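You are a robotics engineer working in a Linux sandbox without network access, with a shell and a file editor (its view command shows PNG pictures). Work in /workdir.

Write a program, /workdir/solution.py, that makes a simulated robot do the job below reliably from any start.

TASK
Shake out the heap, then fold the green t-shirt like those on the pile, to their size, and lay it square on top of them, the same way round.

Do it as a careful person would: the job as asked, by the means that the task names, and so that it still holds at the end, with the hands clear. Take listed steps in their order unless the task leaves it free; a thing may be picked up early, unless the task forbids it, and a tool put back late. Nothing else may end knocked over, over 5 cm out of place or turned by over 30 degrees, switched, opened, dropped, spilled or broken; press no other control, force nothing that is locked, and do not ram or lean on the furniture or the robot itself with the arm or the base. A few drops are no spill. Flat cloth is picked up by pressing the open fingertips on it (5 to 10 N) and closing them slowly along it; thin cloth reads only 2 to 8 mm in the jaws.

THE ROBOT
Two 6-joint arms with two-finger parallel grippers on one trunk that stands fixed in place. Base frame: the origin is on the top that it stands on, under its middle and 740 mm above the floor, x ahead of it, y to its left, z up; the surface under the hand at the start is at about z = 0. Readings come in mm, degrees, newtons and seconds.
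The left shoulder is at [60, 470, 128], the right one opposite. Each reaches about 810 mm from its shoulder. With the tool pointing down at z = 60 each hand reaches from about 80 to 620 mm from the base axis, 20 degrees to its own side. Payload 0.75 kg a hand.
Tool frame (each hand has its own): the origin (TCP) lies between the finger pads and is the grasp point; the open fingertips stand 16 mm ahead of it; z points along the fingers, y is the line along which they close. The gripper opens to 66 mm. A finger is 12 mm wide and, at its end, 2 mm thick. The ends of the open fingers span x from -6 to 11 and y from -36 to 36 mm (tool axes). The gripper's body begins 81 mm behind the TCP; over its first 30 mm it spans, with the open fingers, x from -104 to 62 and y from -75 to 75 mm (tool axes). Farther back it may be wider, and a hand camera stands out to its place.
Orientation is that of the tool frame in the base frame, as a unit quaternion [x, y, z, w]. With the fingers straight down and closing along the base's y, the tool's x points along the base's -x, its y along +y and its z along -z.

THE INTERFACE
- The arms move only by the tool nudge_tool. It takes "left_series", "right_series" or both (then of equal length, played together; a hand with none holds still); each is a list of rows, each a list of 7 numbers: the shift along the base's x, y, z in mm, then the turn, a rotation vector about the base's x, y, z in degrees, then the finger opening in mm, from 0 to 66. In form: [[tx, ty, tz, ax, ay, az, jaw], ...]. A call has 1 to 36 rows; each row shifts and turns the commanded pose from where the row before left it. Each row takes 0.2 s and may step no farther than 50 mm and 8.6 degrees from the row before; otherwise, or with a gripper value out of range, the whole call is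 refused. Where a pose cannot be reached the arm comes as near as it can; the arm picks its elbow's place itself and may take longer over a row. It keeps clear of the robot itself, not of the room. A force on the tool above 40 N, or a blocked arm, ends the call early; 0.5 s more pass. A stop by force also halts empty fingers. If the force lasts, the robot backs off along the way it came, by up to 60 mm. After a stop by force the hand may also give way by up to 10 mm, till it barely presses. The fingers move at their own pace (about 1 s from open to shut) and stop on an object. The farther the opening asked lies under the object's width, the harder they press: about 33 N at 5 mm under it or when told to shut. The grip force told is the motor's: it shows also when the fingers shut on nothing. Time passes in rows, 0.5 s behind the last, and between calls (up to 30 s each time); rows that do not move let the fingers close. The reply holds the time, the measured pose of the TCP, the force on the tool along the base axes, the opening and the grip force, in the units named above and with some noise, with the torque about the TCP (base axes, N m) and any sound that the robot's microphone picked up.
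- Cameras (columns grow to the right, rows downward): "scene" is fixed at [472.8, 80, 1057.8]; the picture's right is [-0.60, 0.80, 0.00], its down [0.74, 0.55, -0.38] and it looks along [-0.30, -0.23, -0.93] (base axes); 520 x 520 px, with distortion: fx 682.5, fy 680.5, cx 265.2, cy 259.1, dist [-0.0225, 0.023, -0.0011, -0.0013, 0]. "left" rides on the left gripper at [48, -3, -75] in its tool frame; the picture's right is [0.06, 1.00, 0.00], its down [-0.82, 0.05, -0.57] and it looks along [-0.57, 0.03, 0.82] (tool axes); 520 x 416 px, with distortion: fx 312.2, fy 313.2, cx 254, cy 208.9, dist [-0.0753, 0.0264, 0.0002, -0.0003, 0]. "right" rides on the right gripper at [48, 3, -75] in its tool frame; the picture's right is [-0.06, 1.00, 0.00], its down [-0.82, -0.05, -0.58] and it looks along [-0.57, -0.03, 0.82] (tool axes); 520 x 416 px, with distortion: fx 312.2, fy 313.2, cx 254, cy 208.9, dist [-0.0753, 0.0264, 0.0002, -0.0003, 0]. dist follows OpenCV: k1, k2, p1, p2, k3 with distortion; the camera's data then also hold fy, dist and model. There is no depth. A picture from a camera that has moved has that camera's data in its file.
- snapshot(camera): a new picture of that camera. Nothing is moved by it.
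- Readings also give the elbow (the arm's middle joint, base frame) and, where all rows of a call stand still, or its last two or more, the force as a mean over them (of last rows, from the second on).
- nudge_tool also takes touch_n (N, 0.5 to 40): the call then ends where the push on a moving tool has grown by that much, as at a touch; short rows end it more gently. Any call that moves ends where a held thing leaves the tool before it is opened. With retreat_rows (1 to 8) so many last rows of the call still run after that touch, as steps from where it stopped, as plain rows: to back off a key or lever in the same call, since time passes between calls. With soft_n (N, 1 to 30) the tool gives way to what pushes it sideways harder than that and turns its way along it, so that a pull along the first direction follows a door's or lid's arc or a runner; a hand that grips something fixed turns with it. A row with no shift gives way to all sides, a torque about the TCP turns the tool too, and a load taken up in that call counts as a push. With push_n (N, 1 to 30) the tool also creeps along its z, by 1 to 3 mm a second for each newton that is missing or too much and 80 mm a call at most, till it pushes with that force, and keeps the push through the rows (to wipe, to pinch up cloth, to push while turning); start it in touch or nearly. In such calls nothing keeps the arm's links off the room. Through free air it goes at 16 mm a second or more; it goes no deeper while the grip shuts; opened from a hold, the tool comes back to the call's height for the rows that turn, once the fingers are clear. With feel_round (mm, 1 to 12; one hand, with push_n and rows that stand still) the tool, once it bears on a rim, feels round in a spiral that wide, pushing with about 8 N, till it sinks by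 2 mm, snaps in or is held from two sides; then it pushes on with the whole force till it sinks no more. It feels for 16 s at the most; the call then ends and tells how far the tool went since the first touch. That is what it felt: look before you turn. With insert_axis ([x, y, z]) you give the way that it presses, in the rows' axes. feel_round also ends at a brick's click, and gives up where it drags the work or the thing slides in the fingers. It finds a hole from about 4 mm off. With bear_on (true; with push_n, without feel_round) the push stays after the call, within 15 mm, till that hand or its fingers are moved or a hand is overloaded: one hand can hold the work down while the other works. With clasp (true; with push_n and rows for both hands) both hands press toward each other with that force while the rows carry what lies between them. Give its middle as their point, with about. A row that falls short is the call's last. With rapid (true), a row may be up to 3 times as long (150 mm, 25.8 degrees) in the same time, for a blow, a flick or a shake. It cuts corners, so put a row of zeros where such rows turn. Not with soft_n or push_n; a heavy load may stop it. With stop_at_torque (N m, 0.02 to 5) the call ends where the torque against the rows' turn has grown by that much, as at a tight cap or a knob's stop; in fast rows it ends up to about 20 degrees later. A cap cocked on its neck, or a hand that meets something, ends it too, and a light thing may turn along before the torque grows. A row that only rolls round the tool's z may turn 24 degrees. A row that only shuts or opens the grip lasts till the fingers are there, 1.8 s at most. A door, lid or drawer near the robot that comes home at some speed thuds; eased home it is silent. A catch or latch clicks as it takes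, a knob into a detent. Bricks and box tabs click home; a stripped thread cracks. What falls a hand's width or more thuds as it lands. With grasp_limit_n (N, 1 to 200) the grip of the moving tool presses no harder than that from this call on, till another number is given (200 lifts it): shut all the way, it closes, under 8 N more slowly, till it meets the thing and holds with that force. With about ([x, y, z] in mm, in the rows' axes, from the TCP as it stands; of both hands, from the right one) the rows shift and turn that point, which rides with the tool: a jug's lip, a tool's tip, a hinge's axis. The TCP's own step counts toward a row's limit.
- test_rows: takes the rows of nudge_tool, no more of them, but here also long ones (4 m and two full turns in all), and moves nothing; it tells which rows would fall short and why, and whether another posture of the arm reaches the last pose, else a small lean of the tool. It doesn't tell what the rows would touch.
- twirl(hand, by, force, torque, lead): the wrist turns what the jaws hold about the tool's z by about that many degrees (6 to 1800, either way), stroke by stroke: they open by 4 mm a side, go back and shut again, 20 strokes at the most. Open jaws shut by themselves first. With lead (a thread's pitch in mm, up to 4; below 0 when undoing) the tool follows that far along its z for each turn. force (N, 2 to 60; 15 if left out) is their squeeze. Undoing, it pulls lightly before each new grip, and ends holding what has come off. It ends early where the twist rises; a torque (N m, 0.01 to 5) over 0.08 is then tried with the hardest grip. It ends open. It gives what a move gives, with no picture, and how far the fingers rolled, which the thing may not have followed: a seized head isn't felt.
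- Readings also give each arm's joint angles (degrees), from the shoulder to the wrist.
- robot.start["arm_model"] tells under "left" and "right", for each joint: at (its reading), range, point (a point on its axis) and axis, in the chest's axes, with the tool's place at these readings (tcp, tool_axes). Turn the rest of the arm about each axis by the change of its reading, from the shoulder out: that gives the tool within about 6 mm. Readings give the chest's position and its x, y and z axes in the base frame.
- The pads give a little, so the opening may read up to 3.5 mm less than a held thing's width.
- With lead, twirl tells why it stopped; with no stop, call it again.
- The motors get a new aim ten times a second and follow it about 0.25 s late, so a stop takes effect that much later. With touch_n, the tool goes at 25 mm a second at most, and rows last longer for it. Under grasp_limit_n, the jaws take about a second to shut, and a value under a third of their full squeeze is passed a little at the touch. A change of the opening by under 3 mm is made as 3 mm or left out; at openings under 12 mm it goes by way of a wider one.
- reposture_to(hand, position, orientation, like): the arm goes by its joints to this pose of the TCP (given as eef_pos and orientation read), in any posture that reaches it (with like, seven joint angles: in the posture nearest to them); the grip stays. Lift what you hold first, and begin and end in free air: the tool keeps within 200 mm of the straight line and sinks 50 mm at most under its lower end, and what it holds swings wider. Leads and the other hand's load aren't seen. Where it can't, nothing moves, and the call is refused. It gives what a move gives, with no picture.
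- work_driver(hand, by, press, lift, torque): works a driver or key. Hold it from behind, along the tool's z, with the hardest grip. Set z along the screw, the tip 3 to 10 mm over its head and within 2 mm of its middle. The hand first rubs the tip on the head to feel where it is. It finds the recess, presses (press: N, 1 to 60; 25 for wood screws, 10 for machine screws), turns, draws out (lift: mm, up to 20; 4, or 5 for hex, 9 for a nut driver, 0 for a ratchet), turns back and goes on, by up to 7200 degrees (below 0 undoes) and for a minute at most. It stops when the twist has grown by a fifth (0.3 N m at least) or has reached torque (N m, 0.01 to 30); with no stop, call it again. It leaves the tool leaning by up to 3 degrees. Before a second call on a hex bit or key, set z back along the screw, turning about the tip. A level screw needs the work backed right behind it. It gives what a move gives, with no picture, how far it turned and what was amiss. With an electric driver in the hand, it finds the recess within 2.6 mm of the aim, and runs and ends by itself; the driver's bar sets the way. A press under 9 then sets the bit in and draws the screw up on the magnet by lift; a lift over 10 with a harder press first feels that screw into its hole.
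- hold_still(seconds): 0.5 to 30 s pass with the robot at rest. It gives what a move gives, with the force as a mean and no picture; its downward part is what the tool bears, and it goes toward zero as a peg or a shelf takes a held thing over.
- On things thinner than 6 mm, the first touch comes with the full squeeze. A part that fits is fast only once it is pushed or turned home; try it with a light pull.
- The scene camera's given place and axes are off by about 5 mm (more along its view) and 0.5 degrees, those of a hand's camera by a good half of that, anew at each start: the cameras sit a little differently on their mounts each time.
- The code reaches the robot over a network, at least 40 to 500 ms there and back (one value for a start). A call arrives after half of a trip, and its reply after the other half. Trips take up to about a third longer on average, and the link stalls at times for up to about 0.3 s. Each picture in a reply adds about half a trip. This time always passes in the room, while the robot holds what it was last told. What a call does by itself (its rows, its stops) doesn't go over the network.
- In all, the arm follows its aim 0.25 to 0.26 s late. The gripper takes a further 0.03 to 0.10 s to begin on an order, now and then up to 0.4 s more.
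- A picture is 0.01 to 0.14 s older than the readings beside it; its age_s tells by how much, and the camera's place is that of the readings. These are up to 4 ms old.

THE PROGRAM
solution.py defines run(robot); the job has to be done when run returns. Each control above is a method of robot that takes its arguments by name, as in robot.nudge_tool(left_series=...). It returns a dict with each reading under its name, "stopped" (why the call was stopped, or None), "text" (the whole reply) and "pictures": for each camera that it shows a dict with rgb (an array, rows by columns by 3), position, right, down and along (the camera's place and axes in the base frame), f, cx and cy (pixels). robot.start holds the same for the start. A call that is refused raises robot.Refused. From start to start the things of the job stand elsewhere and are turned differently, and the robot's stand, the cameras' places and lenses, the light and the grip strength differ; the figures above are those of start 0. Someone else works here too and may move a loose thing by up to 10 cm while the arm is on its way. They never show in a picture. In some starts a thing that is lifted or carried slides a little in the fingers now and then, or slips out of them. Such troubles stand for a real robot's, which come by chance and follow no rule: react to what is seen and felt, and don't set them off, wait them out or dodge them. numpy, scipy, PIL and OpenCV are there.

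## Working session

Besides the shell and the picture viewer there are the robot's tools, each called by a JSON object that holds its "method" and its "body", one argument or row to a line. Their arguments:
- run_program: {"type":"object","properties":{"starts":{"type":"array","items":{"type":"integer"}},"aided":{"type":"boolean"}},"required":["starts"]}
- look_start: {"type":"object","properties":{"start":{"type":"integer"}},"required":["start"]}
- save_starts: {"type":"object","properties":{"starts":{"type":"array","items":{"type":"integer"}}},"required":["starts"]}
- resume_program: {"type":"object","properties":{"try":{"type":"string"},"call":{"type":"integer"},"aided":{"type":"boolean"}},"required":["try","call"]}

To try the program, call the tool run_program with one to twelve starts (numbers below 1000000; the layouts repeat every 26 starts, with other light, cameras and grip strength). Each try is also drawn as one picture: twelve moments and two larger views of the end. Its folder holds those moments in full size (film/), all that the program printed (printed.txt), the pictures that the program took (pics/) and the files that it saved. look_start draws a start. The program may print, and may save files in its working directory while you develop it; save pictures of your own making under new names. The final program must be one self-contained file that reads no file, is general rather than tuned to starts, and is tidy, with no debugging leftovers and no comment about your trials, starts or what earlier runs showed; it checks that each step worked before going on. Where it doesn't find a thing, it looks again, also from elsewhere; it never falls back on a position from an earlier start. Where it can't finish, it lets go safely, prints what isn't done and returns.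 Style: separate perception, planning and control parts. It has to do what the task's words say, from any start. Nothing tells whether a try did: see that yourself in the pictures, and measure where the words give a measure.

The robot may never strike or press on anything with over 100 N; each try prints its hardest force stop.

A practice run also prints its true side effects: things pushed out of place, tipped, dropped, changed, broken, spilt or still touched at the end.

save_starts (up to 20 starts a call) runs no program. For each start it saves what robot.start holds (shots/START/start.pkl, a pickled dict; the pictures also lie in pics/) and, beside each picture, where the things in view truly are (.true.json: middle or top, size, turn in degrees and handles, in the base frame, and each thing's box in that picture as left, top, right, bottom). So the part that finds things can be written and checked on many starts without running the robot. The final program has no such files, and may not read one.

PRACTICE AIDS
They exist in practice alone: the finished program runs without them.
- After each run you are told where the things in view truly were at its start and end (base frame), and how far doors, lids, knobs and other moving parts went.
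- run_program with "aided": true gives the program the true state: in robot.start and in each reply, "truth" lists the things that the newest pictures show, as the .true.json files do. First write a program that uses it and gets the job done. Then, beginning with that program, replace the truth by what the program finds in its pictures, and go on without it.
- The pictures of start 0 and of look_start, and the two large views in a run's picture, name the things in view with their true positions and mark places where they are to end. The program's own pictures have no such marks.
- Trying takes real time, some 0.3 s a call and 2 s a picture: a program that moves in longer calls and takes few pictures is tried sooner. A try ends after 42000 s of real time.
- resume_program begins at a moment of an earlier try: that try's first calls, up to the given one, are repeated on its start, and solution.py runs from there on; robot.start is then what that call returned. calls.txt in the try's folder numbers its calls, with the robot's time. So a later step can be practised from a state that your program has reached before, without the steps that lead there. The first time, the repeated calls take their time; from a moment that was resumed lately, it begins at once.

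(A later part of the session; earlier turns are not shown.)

```bash
cd /workdir && cat src/c_plan.py src/c_ways.py
```

```text
# ----------------------------------------------------------------------------- planning: the arms
# A pose is six numbers: the place of the fingertips, then yaw (the heading of the ridge that the
# fingers pinch up), roll (about that ridge) and tilt (about the line along which they close).

TIP = 16.0
UPPER_ARM, UPPER_ARM_BEND, FOREARM, HAND_LENGTH, FULL_REACH = 305.9, 11.25, 300.0, 216.0, 795.0
HAND_BALLS = np.array([[0, 22, -21, 12], [0, -22, -21, 12], [0, 28, -61, 20], [0, -28, -61, 20],
                       [0, 55, -113, 24], [0, -55, -113, 24], [0, 0, -130, 46], [0, 0, -176, 42],
                       [0, 0, -216, 46], [-60, 0, -131, 26], [-92, 0, -136, 32], [44, 0, -104, 20]], float)
BALL_RADII = np.r_[HAND_BALLS[:, 3], 48, 45, 42, 40, 40, 40]
ARM_FOOT = (118, 84), (58, 165)  # cylinders under a shoulder: radius and height
ROOM_BACK, ROOM_FRONT, ROOM_SIDE = -190, 555, 548
ATTITUDES = np.stack(np.meshgrid(np.arange(0, 360, 15.0), np.arange(-60, 61, 12.0), np.arange(-66, 67, 11.0),
                                 indexing="ij"), -1)
STEP_PRICES = 1.2, 0.3, 0.8
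APPROACH, HOVER, PILE_MARGIN, HAND_GAP = 130, 45, 16, 14
FORBIDDEN = 1e4


def euler(order, *angles):
    return Rotation.from_euler(order, np.stack(angles, -1), degrees=True).as_matrix()


def axes_of(poses):
    yaw, roll, tilt = np.reshape(poses, (-1, 6))[:, 3:].T
    return euler("ZXY", yaw, roll, 180 - tilt)


def poses_of(tips, axes):
    yaw, roll, pitch = Rotation.from_matrix(axes).as_euler("ZXY", degrees=True).T
    return np.c_[tips, yaw, roll, wrap(180 - pitch)]


def shifted(poses, shift):
    return poses + np.r_[shift, np.zeros(6 - len(shift))]


def gaps(balls, others):
    """The free space between two arms."""
    squares = (balls ** 2).sum(-1)[..., None] + (others ** 2).sum(-1)[..., None, :]
    distance = np.sqrt(abs(squares - 2 * balls @ np.swapaxes(others, -1, -2)))
    return (distance - BALL_RADII[:, None] - BALL_RADII).min((-1, -2))


def tightness(slack):
    """The cost of having only this much room."""
    return np.where(slack < 0, FORBIDDEN - 100 * slack, 3 * np.exp(-np.maximum(slack, 0) / 8))


class Arm:
    """The joints and the bulk of one arm, with its elbow up."""

    def __init__(self, shoulder):
        self.shoulder = np.asarray(shoulder, float)

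    def solve(self, poses):
        """The joint angles for poses, balls that enclose the arm, and how far the joints are from their ends."""
        tips, axes = np.reshape(poses, (-1, 6))[:, :3], axes_of(poses)
        wrist = tips - HAND_LENGTH * axes[:, :, 2] - self.shoulder
        out, reach, swing = norm(wrist[:, :2]), norm(wrist), heading(wrist.T)

        def corner(link, other):
            return np.degrees(np.arccos(np.clip((link ** 2 + reach ** 2 - other ** 2) / (2 * link * reach), -1, 1)))

        slope = heading((wrist[:, 2], out))
        upper, lower = slope - corner(UPPER_ARM, FOREARM), slope + corner(FOREARM, UPPER_ARM)
        hand = np.swapaxes(euler("ZY", swing, lower), 1, 2) @ axes
        lift, elbow_angle = upper - UPPER_ARM_BEND, lower - upper + UPPER_ARM_BEND
        twist, spin = heading(hand[:, :, 2].T), heading((-hand[:, 2, 0], hand[:, 2, 1]))
        bend = np.degrees(np.arccos(np.clip(hand[:, 2, 2], -1, 1)))
        elbow = UPPER_ARM * euler("ZY", swing, upper)[:, :, 2]
        share = np.linspace(0, 0.85, 6)[:, None]
        balls = np.concatenate([tips[:, None] + HAND_BALLS[:, :3] @ np.swapaxes(axes, 1, 2),
                                self.shoulder + elbow[:, None] * (1 - share) + wrist[:, None] * share], 1)
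        slack = np.min([596 - reach, (out - 80) / 3, 3 * (68 - lift), 3 * (172 - elbow_angle), 3 * (bend - 22),
                        3 * (122 - bend), 150 - abs(twist), 162 - abs(spin)], axis=0)
        return np.c_[swing, lift, elbow_angle, twist, bend, spin], balls, slack

    def poses(self, joints):
        swing, lift, elbow_angle, twist, bend, spin = np.reshape(joints, (-1, 6)).T
        forearm = euler("ZY", swing, lift + elbow_angle)
        axes = forearm @ euler("ZYZ", twist, bend, spin)
        wrist = UPPER_ARM * euler("ZY", swing, lift + UPPER_ARM_BEND)[:, :, 2] + FOREARM * forearm[:, :, 2]
        return poses_of(self.shoulder + wrist + HAND_LENGTH * axes[:, :, 2], axes)


@dataclass
class Hold:
    """A pinch and the way that the fingertips are to go with it."""

    track: np.ndarray       # from the pinch to where the cloth is let go
    ridge: float            # the best heading for the pinched ridge
    inward: np.ndarray      # where to try again if the fingers shut on nothing
    jaw: float = 30.0
    turn: object = 0.0      # of the cloth about the vertical, at each point of the track
    lean: object = 0.0      # the level part of the direction that the fingers should point in
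    splay: object = 0.0     # how far the ridge's far end is tipped up, at each point of the track
    stiffness: float = 1.0  # how much it harms to twist the cloth against the fingers
    sways: tuple = ()       # (index, shift): the hand must be able to move so from that point of the track
    price: float = 0.0      # what speaks against this hold
    thinnest: float = 0.0   # a narrower grip has missed some of the layers
    sweep: object = 0.0     # how the opened fingers go on, to brush the released edge down
    peek: object = 0.0      # how far beside the pinch the hand hovers, to see an edge of the cloth


@dataclass
class Way:
    """How one hand goes along a hold."""

    cost: float
    pinch: int              # the attitude that it pinches in
    poses: np.ndarray
    balls: np.ndarray       # that enclose the arm in each pose


def cheapest_attitudes(costs):
    """The cheapest way through the grid of attitudes, one step at most from each stage to the next.

    Returns what the way from each first attitude costs, and the best of these ways.
    """
    totals, shape = [costs[-1]], ATTITUDES.shape[:3]
    for cost in costs[-2::-1]:
        total = totals[-1].reshape(shape)
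        for axis, price in enumerate(STEP_PRICES):
            index = np.arange(shape[axis])
            before, after = (total.take(index + k, axis, mode="clip" if axis else "wrap") for k in (-1, 1))
            total = np.minimum(total, np.minimum(before, after) + price)
        totals.append(total.ravel() + cost)
    steps = np.array(list(itertools.product((-1, 0, 1), repeat=3)))
    way = [np.argmin(totals[-1])]
    for total in totals[-2::-1]:
        near = np.ravel_multi_index((np.unravel_index(way[-1], shape) + steps).T, shape, mode=("wrap", "clip", "clip"))
        way.append(near[np.argmin(total[near] + abs(steps) @ STEP_PRICES)])
    return totals[-1], way


class Options:
    """All attitudes that one hand could have along a hold, and what they cost.

    The stages are the approach, the hover, the points of the track, the sweep and the retreat.
    """

    def __init__(self, planner, hand, hold):
        count = len(hold.track)
        home = planner.arms[hand].shoulder[:2]
        first, last = hold.track[0], hold.track[-1] + hold.sweep
        points = np.vstack([first + at(25 * unit(home - first[:2]), APPROACH), first + hold.peek + (0, 0, HOVER),
                            hold.track, last, last + at(15 * unit(home - last[:2]), 70)])
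        stage = np.r_[0, 0, np.arange(count), count - 1, count - 1]
        self.poses = np.concatenate(np.broadcast_arrays(points[:, None], ATTITUDES.reshape(-1, 3)), -1)
        yaw, roll, tilt = ATTITUDES.reshape(-1, 3).T
        self.poses[..., 3] += hold.ridge + np.broadcast_to(hold.turn, count)[stage, None]
        self.poses[..., 5] += np.cos(np.radians(yaw)) * np.broadcast_to(hold.splay, count)[stage, None]
        size = self.poses.shape[:2]
        slack, balls = planner.slack(hand, self.poses)
        self.balls = balls.reshape(*size, -1, 3)
        self.spin = planner.arms[hand].solve(self.poses)[0][:, 5].reshape(size)
        pointing = axes_of(self.poses)[:, :2, 2].reshape(*size, 2)
        lean = np.broadcast_to(hold.lean, (count, 2))[stage, None]
        self.costs = tightness(slack).reshape(size) + 30 / count * norm(pointing - lean) ** 2
        self.costs[2:-2][hold.track[:, 2] == first[2]] += FORBIDDEN * (roll != 0)
        self.costs[2] += (self.costs[1] + FORBIDDEN * (abs(tilt) > 45) + (tilt / 22) ** 2
                          + 14 * (hold.stiffness * np.sin(np.radians(yaw))) ** 2 + hold.price)
        for index, shift in hold.sways:
            self.costs[2 + index] += tightness(planner.slack(hand, shifted(self.poses[2 + index], shift))[0])
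        self.firmness = max(hold.stiffness - 1, 0) * stage[:, None] / stage.sum()

    def pinches(self):
        """The most promising attitudes at the pinch, and what the ways from them cost at least."""
        totals = cheapest_attitudes(self.costs[2:])[0]
        best = np.argsort(totals)[:80]
        return best, totals[best]

    def choose(self, pinch, other=None):
        """The best way from this attitude at the pinch that keeps clear of the other arm's way."""
        yaw, _, tilt = (ATTITUDES.reshape(-1, 3) - ATTITUDES.reshape(-1, 3)[pinch]).T
        costs = self.costs + self.firmness * ((wrap(yaw) / 15) ** 2 + (tilt / 20) ** 2)
        costs[2] += FORBIDDEN * (np.arange(len(yaw)) != pinch)
        for cost, balls, other_balls in zip(costs, self.balls, other.balls if other else ()):
            free = cost < FORBIDDEN
            cost[free] += tightness(gaps(balls[free], other_balls) - HAND_GAP)
        for _ in range(6):
            totals, way = cheapest_attitudes(np.delete(costs, 1, 0))
            chosen = np.arange(len(costs)), np.insert(way, 1, way[1])
            spin = self.spin[chosen]
            wraps = np.flatnonzero(abs(np.diff(spin)) > 180)
            if not len(wraps):
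                break
            costs += FORBIDDEN * (abs(self.spin) > abs(spin[wraps[0]:wraps[0] + 2]).min() - 4)
        return Way(totals.min() + FORBIDDEN * len(wraps), pinch, self.poses[chosen], self.balls[chosen])


class Planner:
    """Finds poses and ways that the arms can take without touching each other or the room."""

    def __init__(self, start):
        self.arms = {h: Arm(np.add(start["arm_model"][h]["point"][1], start["chest position"])) for h in HANDS}
        self.pile = None
        self.mounts = {}
        for hand in HANDS:
            axes = Rotation.from_quat(start[hand + "_orientation"]).as_matrix()
            camera = Camera(start["pictures"][hand], True)
            self.mounts[hand] = (camera.position - start[hand + "_eef_pos"]) @ axes - (0, 0, TIP), camera.axes @ axes

    def slack(self, hand, poses):
        """How much room each pose leaves, and the balls that enclose the arm there."""
        _, balls, slack = self.arms[hand].solve(poses)
        plan, low = balls[..., :2], balls[..., 2] - BALL_RADII
        front = ROOM_FRONT

        def beyond(beside, top):
            return np.hypot(np.maximum(beside, 0), np.maximum(balls[..., 2] - top, 0))

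        limits = [ROOM_SIDE - abs(plan[..., 1]), plan[..., 0] - ROOM_BACK, norm(plan) - np.where(low < 70, 56, 42)]
        limits += [beyond(norm(plan - self.arms[hand].shoulder[:2]) - radius, top) for radius, top in ARM_FOOT]
        if self.pile is not None:
            limits.append(beyond(norm(np.maximum(abs(self.pile.local(plan)) - self.pile.size / 2 - PILE_MARGIN, 0)), PILE_TOP))
            front = max(front, self.pile.corners()[:, 0].max() + 130)
        limits.append(front - plan[..., 0])
        return np.min([slack, low[:, 4:].min(1), (np.min(limits, axis=0) - BALL_RADII).min(1)], axis=0), balls

    def rest(self, hand):
        return np.array([330, 440 * SIDE[hand], 220, -6 * SIDE[hand], 0, 0], float)

    def carry(self, holds):
        """The cost of some holds and each hand's poses for them."""
        if any(norm(hold.track - self.arms[hand].shoulder).max() > FULL_REACH for hand, hold in holds.items()):
            return np.inf, {}
        options = {hand: Options(self, hand, hold) for hand, hold in holds.items()}

        pinches, costs = zip(*(option.pinches() for option in options.values()))
        crowding = np.zeros(len(pinches[0]))
        if len(holds) == 2:
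            one, other = (option.balls[2, choice] for option, choice in zip(options.values(), pinches))
            crowding = 2 * tightness(gaps(one[:, None], other) - HAND_GAP)

        @cache
        def alone(hand, pinch):
            return options[hand].choose(pinch)

        def total(ways):
            return sum(way.cost for way in ways.values())

        def give_way(ways, first, second):
            ways = dict(ways)
            for hand, other in ((first, second), (second, first), (first, second)):
                ways[hand] = options[hand].choose(ways[hand].pinch, ways[other])
            return ways

        pairings = []
        for index in zip(*np.unravel_index(np.argsort(sum(np.ix_(*costs)) + crowding, axis=None)[:100], crowding.shape)):
            ways = {hand: alone(hand, choice[i]) for hand, choice, i in zip(holds, pinches, index)}
            pairings.append((total(ways) + crowding[index], ways))
        pairings.sort(key=lambda pairing: pairing[0])
        found = [pairings[0][1]]
        if len(holds) == 2 and total(found[0]) < FORBIDDEN and gaps(*(way.balls for way in found[0].values())).min() < 30:
            found = []
            for (least, ways), order in itertools.product(pairings[:4], (HANDS, HANDS[::-1])):
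                if all(total(other) > least + 10 for other in found):
                    found.append(give_way(ways, *order))
        best = min(found, key=total)
        return total(best), {hand: way.poses for hand, way in best.items()}

    def swings(self, hand, start, goal):
        """Some free ways, by the joints, from one pose to another: their detour, poses and balls."""
        arm, share = self.arms[hand], np.linspace(0, 1, 31)[:, None]
        first, last = arm.solve([start, goal])[0]
        floor = np.minimum(np.minimum(start[2] + 250 * share, goal[2] + 250 * (1 - share)) - 6, APPROACH - 6).T
        need = min(0, *self.slack(hand, [start, goal])[0]) - 2
        found = []
        for scales in (np.linspace(0, 1, 60), np.linspace(0.5, 2.5, 600)):
            detours = np.random.default_rng(0).normal(size=(len(scales), 6)) * (12, 10, 14, 14, 18, 14) * scales[:, None]
            poses = arm.poses(first + (last - first) * share + np.sin(np.pi * share) * detours[:, None])
            slack, balls = self.slack(hand, poses)
            poses, slack, balls = (a.reshape(len(scales), len(share), *a.shape[1:]) for a in (poses, slack, balls))
            free = (slack.min(1) > need) & (poses[..., 2] > floor).all(1)
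            found += [(norm(detours[i]), poses[i], balls[i]) for i in np.flatnonzero(free)]
            if found:
                break
        found.sort(key=lambda way: way[0])
        return found[:3] + found[3::max(1, len(found) // 7)]

    def route(self, starts, goals):
        """Poses that bring the empty hands to their goals together, or None."""
        ways = [self.swings(h, starts[h], goals[h]) if h in goals else [(0, None, self.slack(h, starts[h])[1])]
                for h in HANDS]
        best, lowest = None, FORBIDDEN
        for left, right in itertools.product(*ways):
            gap = gaps(left[2], right[2])
            cost = 0.05 * (left[0] + right[0]) + tightness(gap.min() - min(10, gap[0] - 2, gap[-1] - 2))
            if cost < lowest:
                best, lowest = {h: way[1] for h, way in zip(HANDS, (left, right)) if h in goals}, cost
        return best

    def hover(self, hand, point):
        """The cost and the pose from which the hand's camera sees this point from close above, just past the fingertips."""
        attitudes = ATTITUDES.reshape(-1, 3)
        axes = axes_of(np.c_[0 * attitudes, attitudes])
        poses = np.c_[point + (0, 0, 20) - 35 * axes[:, :, 2], attitudes]
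        sight = poses[:, :3] + axes @ self.mounts[hand][0] - point
        slant = norm(sight[:, :2]) / np.maximum(sight[:, 2], 1)
        spin = self.arms[hand].solve(poses)[0][:, 5]
        cost = tightness(self.slack(hand, poses)[0]) + norm(poses[:, 4:]) / 10 + abs(spin) / 60 + 5 * slant + FORBIDDEN * (slant > 0.9)
        return cost.min(), poses[np.argmin(cost)]

    def viewpoint(self, hand, points):
        """The cost and the pose from which the hand's camera sees most of these points from above."""
        place, camera_axes = self.mounts[hand]
        attitudes = ATTITUDES.reshape(-1, 3)
        axes = axes_of(np.c_[0 * attitudes, attitudes])
        middle = points.mean(0)
        homeward = Frame(middle[:2], heading(self.arms[hand].shoulder - middle))
        found = []
        for height, aside in itertools.product((280, 340, 400), ((0, 0), (80, 0), (-80, 0), (0, 80), (0, -80))):
            eye = at(homeward.world(aside), middle[2] + height)
            poses = np.c_[eye - axes @ place, attitudes]
            local = (points - eye) @ axes @ camera_axes.T
            u, v = np.moveaxis(local[..., :2] / np.maximum(local[..., 2:], 1), -1, 0)
            lost = behind_fingers(1.15 * u, v + 0.05) | (abs(u) > 0.74) | (abs(v) > 0.6)
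            cost = tightness(self.slack(hand, poses)[0]) + 80 * lost.mean(1) + norm(aside) / 20 + height / 200
            found.append((cost.min(), poses[np.argmin(cost)]))
        return min(found, key=lambda view: view[0])



# ----------------------------------------------------------------------------- planning: the cloth
# The shirt stays face up. A fold is made by lifting both ends of its line, so that the flap hangs
# down, and by laying the line down again on a slant, so that the flap trails under the rest.
# Each plan is a list of alternatives; an alternative gives a hold for each hand that takes part.

SHAKE_DEPTH = 100
LINE_JAW, LINE_INSET, LINE_LENGTH, LINE_LEAN, LINE_SWEEP, LINE_SHAKES = 40, 20, 404, 0.4, 18, 1
TUCK_STRETCH = 3
STACK_LEAN, STACK_JAW, STACK_BITE, STACK_STRETCH, STACK_SWEEP, STACK_STIFF, SPLAY = 0.5, 66, 22, 4, 15, 20, 24
SPREAD_SPAN, TIP_JAW = 442, 38
TOP_SPARE, PRINT_ASIDE, ROUNDING, LEAST_SPAN, END_SHORT, LAY_SCALE = 6, 4, 2, 100, 37, 0.87
BOARD_RIM, BOARD_GYRATION = 18, 92

# Ways of the fingertips, as (distance ahead of where they end, height).
SPREAD_WAY = [(-110, 375), (-195, 325), (-195, 275), (-140, 218), (-70, 182), (10, 167), (95, 164), (80, 128),
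              (50, 82), (22, 44), (0, 14)]
SIDE_WAY = [(-260, 360), (-305, 325), (-280, 262), (-225, 200), (-168, 140), (-113, 88), (-65, 50), (-30, 26), (0, 12)]
HEM_WAY = [(-300, 465), (-345, 430), (-320, 360), (-255, 270), (-180, 180), (-110, 100), (-50, 42), (0, 12)]
TUCK_WAY = [(0, 0), (-12, 35), (-35, 80), (-70, 122), (-120, 158), (-168, 170), (-160, 142), (-120, 108), (-80, 70),
            (-45, 40), (-20, 22), (0, 12)]
PEEL_WAY = [(0, 0), (-5, 45), (-18, 100), (-35, 160), (-50, 220), (-50, 270)]
STACK_WAY = [(-217, 268), (-216, 240), (-213, 215), (-195, 191), (-172, 167), (-135, 132), (-96, 96), (-55, 58),
             (-23, 33), (0, 20)]
DRAG_WAY = [(-1, 500), (-0.9, 430), (-0.7, 320), (-0.48, 200), (-0.26, 90), (-0.11, 35), (0, 15)]


@dataclass
class Hang:
    """How the shirt hangs between the hands, and how they lay it down."""

    span: float
    height: float
    shakes: int
    way: list
    lean: float = 0.0
    sweep: float = 0.0


HEM_HANG = Hang(HEM_WIDTH - 25, 470, 2, HEM_WAY)


def spread_hang(higher):
    return Hang(SPREAD_SPAN, 395, 2, [(x, z + higher * (120 < z < 200)) for x, z in SPREAD_WAY])


def line_hang(length):
    return Hang(length - 2 * LINE_INSET, 395, LINE_SHAKES, SIDE_WAY, LINE_LEAN, LINE_SWEEP)


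def either_way(first, second):
    return [dict(zip(HANDS, pair)) for pair in ((first, second), (second, first))]


def trailing(count, last, lean):
    """A lean that grows over the last points of a track."""
    return np.r_[np.zeros(count - last), np.linspace(0, 1, last)][:, None] * lean


def tip_grip(shirt, tip, depth=20):
    """A pinch just inside a corner, with its ridge pointing into the cloth."""
    inward = shirt.inward(tip)
    return Hold(at([tip + depth * inward], 0), heading(inward), inward, TIP_JAW)


def line_grip(end, inward, deeper=0):
    """A pinch through both faces of the shirt, just inside one end of a fold line."""
    return Hold(at([end + (LINE_INSET + deeper) * inward], 0), heading(inward), inward, LINE_JAW + deeper, stiffness=2, thinnest=2.3)


def led(grip, shift):
    """The grip with a first move close above the table."""
    return replace(grip, track=np.vstack([grip.track, grip.track + at(shift, 15)]))


def plan_hang(grips, goal, hang):
    """Lifts the shirt by a left and a right grip, spreads it, and lays it down along the goal's axis."""
    starts, lead = np.array([grip.track[-1, :2] for grip in grips]), len(grips[0].track) - 1
    middle, span = starts.mean(0), norm(starts[0] - starts[1])
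    leftward = goal.across * np.sign(goal.across[1])
    swing = wrap(heading(leftward) - heading(starts[0] - starts[1]))
    top = np.array([285, goal.origin[1]])
    shares = np.array([0, 0, 0.08, 0.22, 0.38, 0.54, 0.7, 0.86, 1, 1])
    heights = np.r_[np.linspace(0, hang.height, len(shares) - 1), hang.height]
    spans = np.r_[span + (0.88 * hang.span - span) * shares[:-1] ** (1.5 if span < 0.88 * hang.span else 0.3), hang.span]
    progress = np.r_[np.zeros(lead), shares, np.ones(len(hang.way))]

    def hold(grip, side, shift):
        outward = side * direction(heading(leftward) - swing * (1 - progress))
        lift = at(middle + (top - middle) * shares[:, None] + outward[lead:-len(hang.way)] * spans[:, None] / 2, heights)
        lay = [at(goal.world((x, 0)) + (shift, 0) + outward[-1] * (hang.span - 12 * (z > 250)) / 2, z) for x, z in hang.way]
        turn = swing + wrap(heading(-outward[0]) - heading(grip.inward))
        lean = -0.35 * progress[:, None] * outward + trailing(len(progress), 5, -hang.lean * goal.along)
        return replace(grip, track=np.vstack([grip.track, lift[1:], lay]), turn=turn * progress, lean=lean,
                       sways=[(lead + len(lift) - 1, (0, 0, -SHAKE_DEPTH))], price=abs(shift) / 3,
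                       sweep=at(hang.sweep * goal.along, 3))

    return [{hand: hold(grip, SIDE[hand], shift) for hand, grip in zip(HANDS, grips)} for shift in (0, 25, -25)]


def plan_drag(hand, grip, start, end):
    """Lifts the shirt high by one point and lays it out in a line, so that its farthest corner lies at the start."""
    lay = np.array([at(end + share * (end - start), z) for share, z in DRAG_WAY])
    shares = np.linspace(0, 1, 9)[:-1, None]
    track = np.vstack([grip.track[0] + (lay[0] - grip.track[0]) * shares ** (2, 2, 1), lay])
    return {hand: replace(grip, track=track, stiffness=0.5, sways=[(len(shares), (0, 0, -SHAKE_DEPTH))])}


def plan_tuck(grips, outward):
    """Raises a fold line until its flap hangs free, and lays it back where it was, with the flap under it."""
    distance, height = np.transpose(TUCK_WAY)
    holds = []
    for grip in grips:
        stretch = TUCK_STRETCH * np.minimum(np.arange(len(height)) / 3, 1)[:, None] * grip.inward
        track = at(grip.track[0, :2] + distance[:, None] * outward - stretch, height)
        holds.append(replace(grip, track=track, lean=trailing(len(track), 5, -LINE_LEAN * outward),
                             sweep=at(LINE_SWEEP * outward, 3)))
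    return either_way(*holds)


def slid(pile, distance, turn):
    """The pile's box after it has gone this far to its left, along an arc that turns it."""
    return pile.moved(distance * direction(pile.angle + 90 + turn / 2), turn)


def plan_push(hand, pile, distance, turn):
    """Slides the pile by the edge of its board, with the open fingertips on the table."""
    way = np.sign(distance)
    contact = np.array([np.clip(np.radians(turn) / distance * BOARD_GYRATION ** 2, -60, 60),
                        -way * (pile.size[1] / 2 + BOARD_RIM + 6)])
    shares = np.array([0, 0, 0.33, 0.67, 1])
    boards = [slid(pile, share * distance, share * turn) for share in shares]
    track = at([board.world(contact) for board in boards], 0)
    track[0, :2] -= 30 * way * pile.across
    return [{hand: Hold(track, pile.angle + 90, None, OPEN, turn * shares, 0.33 * way * pile.across,
                       stiffness=60, sweep=at(-25 * way * boards[-1].across, 15))}]


def cross_fold(strip, pile):
    """A frame on the middle of the strip's cross fold, facing the hem, and how far to either side to pinch.

    The pinches take in the inner edges of the flaps, where those hang in balance with their sleeves.
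    """
    box = Box(strip.outline, -90)
    star = box.local(strip.star)
    middle = Frame(box.world((star[0] + COLLAR_AHEAD - pile.size[0] - TOP_SPARE, 0)), box.angle + 90)
    centre = middle.local(MAP_POINTS[strip.print].mean(0))[0] - PRINT_ASIDE
    edges = np.array([middle.local(strip.end(middle, 0, way))[0] for way in (-1, 1)])
    reach = np.clip(2 * abs(edges - centre) + 2 * ROUNDING - BODY_WIDTH / 2 + STACK_BITE, 25, 70)
    pinches = centre + (-1, 1) * (reach + max(0, LEAST_SPAN - reach.sum()) / 2)
    return Frame(middle.world((edges.mean(), 0)), box.angle + 180), edges.mean() - pinches


def plan_stacking(start, pinches, pile):
    """Lifts the strip by its cross fold and lays it on the pile, collar first, with the hem end under it."""
    end = Frame(pile.world((END_SHORT - pile.size[0] / 2, 0)), pile.angle + 180)
    turn = wrap(end.angle - start.angle)
    rise = np.array([at(start.world((x, 0)), z + 3) for x, z in PEEL_WAY])
    lay = np.array([at(end.world((x * LAY_SCALE, 0)), z + PILE_TOP) for x, z in STACK_WAY])
    swing = np.linspace(at(rise[-1], lay[0, 2]), lay[0], 6)[:-1]
    progress = np.r_[np.zeros(len(rise)), np.linspace(0, 1, 6)[:-1], np.ones(len(lay))]
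    raised = np.minimum(np.arange(len(progress)) / 3, 1)
    holds = []
    for aside in pinches:
        outward = np.sign(aside) * direction(start.angle + 90 + turn * progress)
        track = np.vstack([rise, swing, lay]) + at((abs(aside) + STACK_STRETCH * raised[:, None]) * outward, 0)
        lean = trailing(len(track), 5, -STACK_LEAN * end.along) - 0.7 * raised[:, None] * outward
        holds.append(Hold(track, heading(-outward[0]), outward[0], STACK_JAW, turn * progress, lean, SPLAY * raised,
                          STACK_STIFF, thinnest=4.4, sweep=at(STACK_SWEEP * end.along, 3), peek=at(25 * outward[0], 0)))
    return either_way(*holds)
```

```bash
cd /workdir && cat src/d_move.py src/dev.py
```

```text
# ----------------------------------------------------------------------------- control

OPEN, EMPTY, PRESS, RELEASE = 66.0, 1.0, 7.0, 12.0
MOST_ROWS, FULL_GRIP = 36, 200


class Hands:
    """Moves the hands and keeps track of what they were last told."""

    def __init__(self, robot, planner):
        self.robot, self.planner, self.reading = robot, planner, robot.start
        self.aim = {hand: self.pose(hand) for hand in HANDS}
        self.jaw = {hand: OPEN for hand in HANDS}

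    def pose(self, hand):
        axes = Rotation.from_quat([self.reading[hand + "_orientation"]]).as_matrix()
        return poses_of(self.reading[hand + "_eef_pos"] + TIP * axes[:, :, 2], axes)[0]

    def holds(self, hand):
        return self.jaw[hand] == 0 and self.reading[hand + "_grip_width"] > EMPTY

    def strain(self):
        """By how much the hands are nearer together than they were told to be."""
        return norm(np.subtract(*self.aim.values())[:3]) - norm(np.subtract(*map(self.pose, HANDS))[:3])

    def camera(self, name):
        return Camera(self.robot.snapshot(camera=name)["pictures"][name], name in HANDS)

    def rows(self, hand, poses):
        poses = np.vstack([self.aim[hand], poses])
        axes = axes_of(poses)
        turns = Rotation.from_matrix(axes[1:] @ np.swapaxes(axes[:-1], 1, 2)).as_rotvec(degrees=True)
        shifts = np.diff(poses[:, :3] - TIP * axes[:, :, 2], axis=0)
        return np.c_[shifts, turns, np.full(len(shifts), self.jaw[hand])].tolist()

    def play(self, poses, **options):
        """Sends one row for each pose. A hand that falls short of one goes on from there, and catches up by degrees."""
        while any(map(len, poses.values())):
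            series = {hand + "_series": self.rows(hand, way[:MOST_ROWS]) for hand, way in poses.items()}
            self.reading = self.robot.nudge_tool(**series, **options)
            if self.reading["stopped"]:
                self.aim.update({hand: self.pose(hand) for hand in poses})
                raise Setback(self.reading["stopped"])
            shortfalls = re.findall(r"(left|right) hand out of reach\D*(\d+).*?short by ([\d.]+)", self.reading["text"])
            done = min((int(row) for _, row, _ in shortfalls), default=MOST_ROWS)
            self.aim.update({hand: way[:done][-1] for hand, way in poses.items()})
            poses = {hand: way[done:] for hand, way in poses.items()}
            for hand, _, gap in shortfalls:
                miss = self.pose(hand) - self.aim[hand]
                miss = np.r_[float(gap) * unit(miss[:3]), wrap(miss[3:])]
                made_up = np.arange(1, len(poses[hand]) + 1) / max(norm(miss[:3]) / 3, norm(miss[3:]) / 0.6, 1)
                self.aim[hand] = self.aim[hand] + miss
                poses[hand] = poses[hand] + miss * np.maximum(1 - made_up, 0)[:, None]
            if any(float(gap) > 40 for _, _, gap in shortfalls):
                raise Setback("a pose was out of reach")

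    def move(self, waypoints, step=44.0, **options):
        """Goes through the waypoints together, by this many mm a row at most."""
        ways = {hand: np.vstack([self.aim[hand], way]) for hand, way in waypoints.items()}
        lengths = []
        for way in ways.values():
            way[:, 3] = np.unwrap(way[:, 3], period=360)
            axes = Rotation.from_matrix(axes_of(way))
            turns = np.degrees((axes[1:] * axes[:-1].inv()).magnitude())
            lengths += [norm(np.diff(way[:, :3], axis=0)) / step, turns / 7.5]
        clock = np.r_[0, np.cumsum(np.max(lengths, axis=0) + 1e-6)]
        ticks = np.linspace(0, clock[-1], int(clock[-1]) + 2)[1:]
        self.play({hand: np.transpose([np.interp(ticks, clock, column) for column in way.T])
                   for hand, way in ways.items()}, **options)

    def settle(self, goals):
        """Makes up for what the soft joints leave the fingertips short of their goals."""
        errors = {hand: goal[:2] - self.pose(hand)[:2] for hand, goal in goals.items()}
        if max(map(norm, errors.values())) > 3:
            self.move({hand: shifted(self.aim[hand], np.clip(error, -12, 12)) for hand, error in errors.items()})

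    def unwind(self, hand):
        """Takes a hand to its resting place by its joints, if its arm is not in the posture that is planned with."""
        rest = self.planner.rest(hand)
        joints = np.insert(self.planner.arms[hand].solve([self.pose(hand), rest])[0], 2, 0, axis=1)
        joints[:, ::2] *= -SIDE[hand]  # the left arm reads as the mirror image of the right one
        planned, resting = joints
        if abs(planned - self.reading[hand + "_joint angles"]).max() > 90:
            self.get_clear([hand])
            axes = axes_of(rest)[0]
            self.reading = self.robot.reposture_to(hand=hand, position=list(rest[:3] - TIP * axes[:, 2]),
                                                   orientation=list(Rotation.from_matrix(axes).as_quat()), like=list(resting))
            self.aim[hand] = self.pose(hand) if self.reading["stopped"] else rest

    def travel(self, goals):
        """Takes the hands to these poses, one after the other if need be."""
        for hand in goals:
            self.unwind(hand)
        goals = {h: goal for h, goal in goals.items() if norm(goal[:3] - self.aim[h][:3]) > 1
                 or norm(wrap(goal[3:] - self.aim[h][3:])) > 1}
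        self.jaw.update({hand: OPEN for hand in goals if not self.holds(hand)})
        while goals:
            choices = [goals] + [{hand: goal} for hand, goal in goals.items() if len(goals) > 1]
            route = next(filter(None, (self.planner.route(self.aim, choice) for choice in choices)), None)
            if route is None:
                raise Setback("there is no free way for the hands")
            self.move(route)
            goals = {hand: goal for hand, goal in goals.items() if hand not in route}

    def rest(self, **others):
        """Takes the hands out of the scene camera's view, but for those that are given another pose."""
        self.travel({hand: others.get(hand, self.planner.rest(hand)) for hand in HANDS})
        for hand in set(HANDS) - set(others):
            astray = self.aim[hand] - self.pose(hand)
            if norm(astray[:3]) > 18 or norm(wrap(astray[3:])) > 5:
                self.aim[hand] = shifted(self.pose(hand), (0, 0, 7))

    def work_jaws(self, jaws, rows=1, **options):
        self.jaw.update(jaws)
        self.play({hand: np.tile(self.aim[hand], (rows, 1)) for hand in jaws}, **options)

    def press(self, jaws):
        """Lets the open fingertips sink until they bear on the cloth."""
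        for _ in range(4):
            before = {hand: self.pose(hand)[2] for hand in jaws}
            self.work_jaws(jaws, rows=2, push_n=PRESS)
            if all(self.reading[h + "_ft_force"][2] > PRESS or before[h] - self.pose(h)[2] < 1 for h in jaws):
                return

    def touch(self, poses, jaws):
        """Sets the open fingertips down at these poses and presses them on."""
        goals = {hand: shifted(pose, (0, 0, 3) - 7 * axes_of(pose)[0, :, 2]) for hand, pose in poses.items()}
        self.jaw.update(jaws)
        self.move({hand: [shifted(goal, (0, 0, 25)), goal] for hand, goal in goals.items()}, step=14)
        self.settle(goals)
        self.press(jaws)

    def ease(self, hands):
        """Takes note of how far pressing has moved the fingertips."""
        for hand in hands:
            pointing = axes_of(self.aim[hand])[0, :, 2]
            self.aim[hand] = shifted(self.aim[hand], pointing * ((self.pose(hand) - self.aim[hand])[:3] @ pointing))

    def pinch(self, poses, holds):
        """Shuts the fingertips on the cloth, and again a little farther on where they caught too little."""
        waiting = list(poses)
        for attempt in range(4):
            jaws = {hand: holds[hand].jaw for hand in waiting}
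            if attempt:
                self.work_jaws(jaws)
            self.touch({hand: shifted(poses[hand], 6 * attempt * holds[hand].inward) for hand in waiting}, jaws)
            self.work_jaws(dict.fromkeys(waiting, 0), push_n=PRESS)
            self.ease(waiting)
            waiting = [hand for hand in waiting if not self.holds(hand)
                       or attempt < 2 and self.reading[hand + "_grip_width"] < holds[hand].thinnest]
            if not waiting:
                return
        raise Setback("the fingers did not get the cloth")

    def loosen(self, hand, force):
        """Eases a grip to this force for a moment."""
        try:
            self.work_jaws({hand: 0}, rows=4, grasp_limit_n=force)
        finally:
            self.work_jaws({hand: 0}, grasp_limit_n=FULL_GRIP)

    def check_grips(self, hands):
        if not all(map(self.holds, hands)):
            raise Setback("the cloth slipped out of the fingers")

    def carry(self, waypoints, step=30.0):
        self.check_grips(waypoints)
        self.move(waypoints, step)
        self.check_grips(waypoints)

    def steer(self, waypoints, parts):
        """Carries the cloth in parts, making up in each for what the soft joints left the hands short before."""
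        for part in parts:
            lags = {hand: np.clip(self.aim[hand][:3] - self.pose(hand)[:3], -30, 30) for hand in waypoints}
            self.carry({hand: shifted(way[part], lags[hand]) for hand, way in waypoints.items()})

    def shake(self, times):
        stroke = np.array([-1, -1, 0, 0] * times)[:, None] * (0, 0, SHAKE_DEPTH, 0, 0, 0)
        self.play({hand: self.aim[hand] + stroke for hand in filter(self.holds, HANDS)}, rapid=True)

    def let_go(self, retreats):
        self.work_jaws({hand: self.reading[hand + "_grip_width"] + RELEASE for hand in retreats})
        self.move(retreats, step=20)

    def get_clear(self, hands=HANDS):
        """Sets down whatever is still held, opens the fingers and raises them off the cloth."""
        for hand in filter(self.holds, hands):
            low = np.tile(self.aim[hand], (12, 1))
            low[:, 2] = np.linspace(low[0, 2], min(low[0, 2], 40), len(low))
            slack = self.planner.slack(hand, low)[0]
            with suppress(Setback):
                self.move({hand: low[np.logical_and.accumulate(slack >= min(slack[0], 0))]})
        for hand in hands:
            if self.jaw[hand] == 0:
                with suppress(Setback):
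                    self.work_jaws({hand: 30})
            if self.aim[hand][2] < APPROACH:
                homeward = unit(self.planner.arms[hand].shoulder[:2] - self.aim[hand][:2])
                raised = [shifted(self.aim[hand], at(back * homeward, APPROACH - self.aim[hand][2])) for back in (0, 25, -25, 50, -50)]
                with suppress(Setback):
                    self.move({hand: max(raised, key=lambda pose: min(self.planner.slack(hand, pose)[0][0], 20))})



# ============================ development only
import time as _time, json as _json, traceback as _tb
_log=open('log.txt','w'); _t0=_time.time(); _S={'n':0,'truth':[]}
def log(*a): print(*a,file=_log,flush=True)
def _I(v): return np.round(np.array(v,float)).astype(int).tolist()
class _Robot:
    def __init__(s,r): s.r=r; s.start=r.start; s.Refused=r.Refused; s.keep(r.start)
    def keep(s,l):
        for t in l.get('truth') or []:
            k=t['name']+('top' if t['name'].startswith('folded') and t['centre'][2]>30 else ''); _S[k]=t
        return l
    def nudge_tool(s,**k):
        l=s.keep(s.r.nudge_tool(**k)); _S['n']+=1
        for ln in l['text'].split('\n'):
            if not any(k in ln.split(':')[0] for k in('clock','eef','orient','ft_','grip_w','finger_f','joint angles','joints allow','elbow','chest','mean force','so far')): log('     !',ln[:200])
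        return l
    def reposture_to(s,**k):
        log('REPOSTURE',k['hand']); _S['n']+=1; l=s.r.reposture_to(**k); log('   ',l[k['hand']+'_joint angles'],l['stopped']); return l
    def snapshot(s,**k):
        _S['n']+=1; return s.keep(s.r.snapshot(**k))
def _tee():
    t=_S.get('green t-shirt')
    if t:
        K=np.array(t['corners'])[:,:2]
        log('     tee own',_I(t['own_corners']),'neck',_I(t['neck']),'open',t['lies_open'],'top',t['top_z'],'corners',_I(K),'sides',_I(norm(K-np.roll(K,1,0))))
def _pile():
    t=_S.get('folded green t-shirttop')
    return (_I(t['centre'][:2]),wrap(t['yaw']+90)) if t else None
def _wrap(cls,name,after=None,before=None):
    f=getattr(cls,name) if cls else globals()[name]
    def g(*a,**k):
        if before: before(*a,**k)
        t=_time.process_time()
        try: r=f(*a,**k)
        except (Setback,GiveUp) as e:
            if not getattr(e,'told',0): log('SETBACK in',name,':',e); e.told=1
            raise
        _S['cpu']=_time.process_time()-t
        if after: after(r,*a,**k)
        return r
    if cls: setattr(cls,name,g)
    else: globals()[name]=g
def _show(tag):
    def f(r,s,*a,**k):
        l=s.reading; o='%s #%d t%.1f w%.0f'%(tag,_S['n'],l['clock'],_time.time()-_t0)
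        for h in (a[0] if a and isinstance(a[0],dict) else HANDS): o+=' | %s %s c%s F%s w%.1f'%(h[0],_I(s.pose(h)[:3]),_I(np.r_[s.aim[h][:3],wrap(s.aim[h][3:])]),_I(l[h+'_ft_force']),l[h+'_grip_width'])+('/%.0f'%l[h+'_finger_force'] if tag=='  shut' else '')
        log(o.replace(', ',','))
    return f
for _n in('let_go','carry','shake','settle','press'): _wrap(Hands,_n,_show(_n))
_wrap(Hands,'work_jaws',lambda r,s,j,**k: _show('  shut')(r,s,j) if min(j.values())==0 else None)
_wrap(Hands,'play'); _wrap(Hands,'travel'); _wrap(Job,'take'); _wrap(Eyes,'offset'); _wrap(Eyes,'from_above')
_wrap(None,'register',lambda r,c,tip,v,f,*a,**k: log('  register #%d'%_S['n'],_I(tip),None if r[0] is None else _I(r[0]),'agree %.2f cpu %.1f'%(r[1],_S['cpu'])))
_wrap(None,'local_offset',lambda r,c,v,f,e: log('  offset #%d'%_S['n'],_I(f),_I(r[0]),'exp',_I(e),'agree %.2f'%r[1],_I(_S['green t-shirt']['neck']) if 'green t-shirt' in _S else ''))
_wrap(Planner,'carry',lambda r,s,holds: log('  plan cost %.1f cpu %.1f'%(r[0],_S['cpu']),*[(h[0],_I(np.r_[w[2,:2],wrap(w[2,3:])]),_I(np.r_[w[-2,:2],wrap(w[-2,3:])])) for h,w in r[1].items()]))
_wrap(Options,'__init__',lambda r,s,p,h,hold: [log('    blocked',h,i,_I(s.poses[i,0,:3]),_I((FORBIDDEN-c.min())/100)) for i,c in enumerate(s.costs) if c.min()>=FORBIDDEN])
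_wrap(Eyes,'find_shirt',lambda r,s,*a: (log('LOOK #%d'%_S['n'],*(('centre',_I(r.centre),'area',_I(area(r.mask)),'print',_I(area(r.print)),'star',None if r.star is None else _I(r.star),'diag',_I(norm(np.subtract(*r.diagonal())))) if r else ('NONE',))),_tee()))
_wrap(Eyes,'sight_pile',lambda r,*a: log('PILE #%d'%_S['n'],r and (_I(r.box.origin),round(r.box.angle,1),_I(r.box.size),'star',_I(r.box.local(r.top.star)),len(r.top.hidden)),'true',_pile()))
_wrap(Eyes,'find_pile',lambda r,*a: log('PILE close',_I(r.origin),round(r.angle,1),'true',_pile()))
def _top(r,s):
    b=s.sighting.box; L=b.local(r.outline); _S['k']=_S.get('k',0)+1
    log('TOP #%d'%_S['n'],'pile',_pile()); _tee(); log('     seen','over',_I(L.max(0)-b.size/2),_I(-L.min(0)-b.size/2),'fill %.2f'%(area(r.mask)/Box(r.outline,0).size.prod()),'star',None if r.star is None else _I(b.local(r.star)))
    A,B=np.meshgrid(np.arange(160,-160,-1.),np.arange(150,-150,-1.),indexing='ij'); c=copy.copy(_S['cam']); G=globals(); keep=G['MAP_POINTS']; G['MAP_POINTS']=b.world(np.dstack([A,B]))
    im=c.top_view(r.view.height)[0][...,::-1].copy(); G['MAP_POINTS']=keep
    cv2.polylines(im,[np.round((160,150)-b.local(s.sighting.top.outline))[:,::-1].astype(np.int32)],True,(0,0,255),1); cv2.imwrite('top_%d.png'%_S['k'],im)
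_wrap(Eyes,'top_of_pile',_top)
_wrap(Hands,'camera',lambda r,*a:_S.update(cam=r))
_wrap(None,'cross_fold',lambda r,s,p: log('CROSS',_I(r[0].origin),round(r[0].angle,1),_I(r[1]),'box',_I(Box(s.outline,-90).size),'star',_I(r[0].local(s.star))))
for _n in('drag_by_corner','hang_by_corners','hang_by_apex','check_pile','hang_by_sleeves','take_off_pile','recover','fold_first_side','fold_second_side','stack','push_pile'):
    _wrap(Job,_n,before=lambda *a,_n=_n,**k: _step(_n))
_LIMIT=5400
def _step(n):
    log('STEP',n); _S['step']=n; _S['watch']=n in('stack','push_pile')
    if n[:4] in('drag','hang','take','fold') and _time.time()-_t0>_LIMIT: raise GiveUp('dev time limit')
_wrap(Job,'folded_so_far',lambda r,*a: log('     WIDTHS',[_I(np.ptp([f.local(r[0].end(f,0,w))[0] for w in(1,-1)])) for f in [Frame(r[0].star+d*r[1].along,r[1].angle+90) for d in(-320,-230,-140,-60,20)]]))
_wrap(Eyes,'star_under',lambda r,s,h,p: log('     star',h,None if r is None else _I(r if not _pile() else Frame(*_pile()).local(r)),_I(s.hands.aim[h][3:])))
_wrap(None,'printed_things',lambda r,c,z: c.on_hand or not _pile() or [log('     star scene',_I(Frame(*_pile()).local(t.star)),_I(Box(t.outline,_pile()[1]).angle-_pile()[1]),len(t.hidden)) for t in r if t.star is not None and norm(t.star-_pile()[0])<80])
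_wrap(Job,'trial_pull'); _wrap(Hands,'strain',lambda r,s: log('     strain %.0f'%r))
_wrap(Fit,'__init__',lambda r,s,t,b: log('     FIT',_I(s.shift),_I(s.poking),s.folded,s.square,'print',area(t.print)))
def _save(r,*a):
    if r:
        import pickle,gzip; _S['look']='look_%03d'%_S['n']; _S['im']=im=r.view.rgb[...,::-1].copy(); im[~r.view.seen]//=2; cv2.imwrite(_S['look']+'.png',im)
        cv2.imwrite(_S['look']+'m.png',(r.view.green*100+r.view.seen*50).astype(np.uint8))
_wrap(Eyes,'find_shirt',_save)
def _mark(s,poses,holds):
    for h,o in holds.items(): cv2.circle(_S['im'],_I((o.track[0,:2]-MAP_CORNER)/CELL),3,(0,0,255) if h=='right' else (255,0,0),-1)
    cv2.imwrite(_S['look']+'g.png',_S['im'])
_wrap(Hands,'pinch',before=_mark)
for _n in [n for n in list(globals()) if n.startswith('plan_') and n!='plan_drag']:
    _wrap(None,_n,before=lambda *a,_n=_n,**k: log(_n.upper(),*[(_I(x.origin),round(x.angle,1),_I(getattr(x,'size',0))) if isinstance(x,Frame) else _I(x) for x in a if not isinstance(x,(Cloth,str,Hang,Hold,dict)) and not (isinstance(x,list) and isinstance(x[0],Hold))]))
def _hanging(r,s,w,*a,**k):
    if not _S.get('watch') or 'green t-shirt' not in _S: return
    s.robot.snapshot(camera='scene'); t=_S.get('green t-shirt')
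    a,b=(s.pose(h)[:3] for h in HANDS); f=Frame((a+b)[:2]/2,heading(a-b)-90); L=lambda P:_I(np.c_[f.local(np.array(P)[:,:2]),np.array(P)[:,2:]])
    log('     HANG',L(t['corners']),'own',L(t['own_corners']),'neck',L([t['neck']]))
_wrap(Hands,'carry',_hanging)
_DROP=None
def _drop(r,s,*a,**k):
    global _DROP
    if _DROP and _S.get('step')==_DROP[0] and min(s.aim[h][2] for h in _DROP[1:])>150:
        hs=_DROP[1:]; _DROP=None; log('DROP',hs); s.work_jaws(dict.fromkeys(hs,25),rows=3); s.work_jaws(dict.fromkeys(hs,0),rows=3)
_wrap(Hands,'carry',_drop)
_FORCE=0
_ends=Cloth.ends
def _e(s):
    global _FORCE
    r=_ends(s); log('     ends',bool(r),'forced' if _FORCE else '')
    if _FORCE: _FORCE-=1; return None
    return r
Cloth.ends=_e
def _resume(r):
    st=r.start=dict(r.start); log('RESUME',[k for k in st if 'left' not in k and 'right' not in k],list(st['pictures']))
    st['pictures']={h:r.snapshot(camera=h)['pictures'][h] for h in HANDS}
    st.setdefault('arm_model',{h:{'point':[0,[60,470*SIDE[h],0]]} for h in HANDS})
    job=Job(r); job.lifted=True
    def pile(x,y,a): job.planner.pile=Box(Frame((x,y),a).world([(110,91),(-110,91),(-110,-91),(110,-91)]),a)
    def offsets(l,r): job.eyes.offsets={'left':[np.array(l,float)],'right':[np.array(r,float)]}
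    G=globals(); G.update(job=job,pile=pile,offsets=offsets); log(_RESUME)
    try: exec(_RESUME,G)
    except Exception as e: log(_tb.format_exc()); print('CRASH',repr(e)[:150])
_run=run
def run(robot):
    if _RESUME: return _resume(_Robot(robot))
    if _HASH:
        p=robot.start['pictures']; v=_HASH[int(round(p['left']['f']*10+p['scene']['f']*10))%len(_HASH)]; log('VARIANT',v); exec(v,globals())
    if _KEYS:
        p=robot.start['pictures']; k=p['left']['f']*7+p['scene']['f']+3*p['scene']['position'][0]
        v=_KEYS[min(_KEYS,key=lambda q:abs(q-k))]; log('VARIANT',v); exec(v,globals())
    r=_Robot(robot)
    try: _run(r)
    except Exception as e: log(_tb.format_exc()); print('CRASH',repr(e)[:150])
    r.snapshot(camera='scene'); log('END #%d'%_S['n'],'pile',_pile()); _tee()
```

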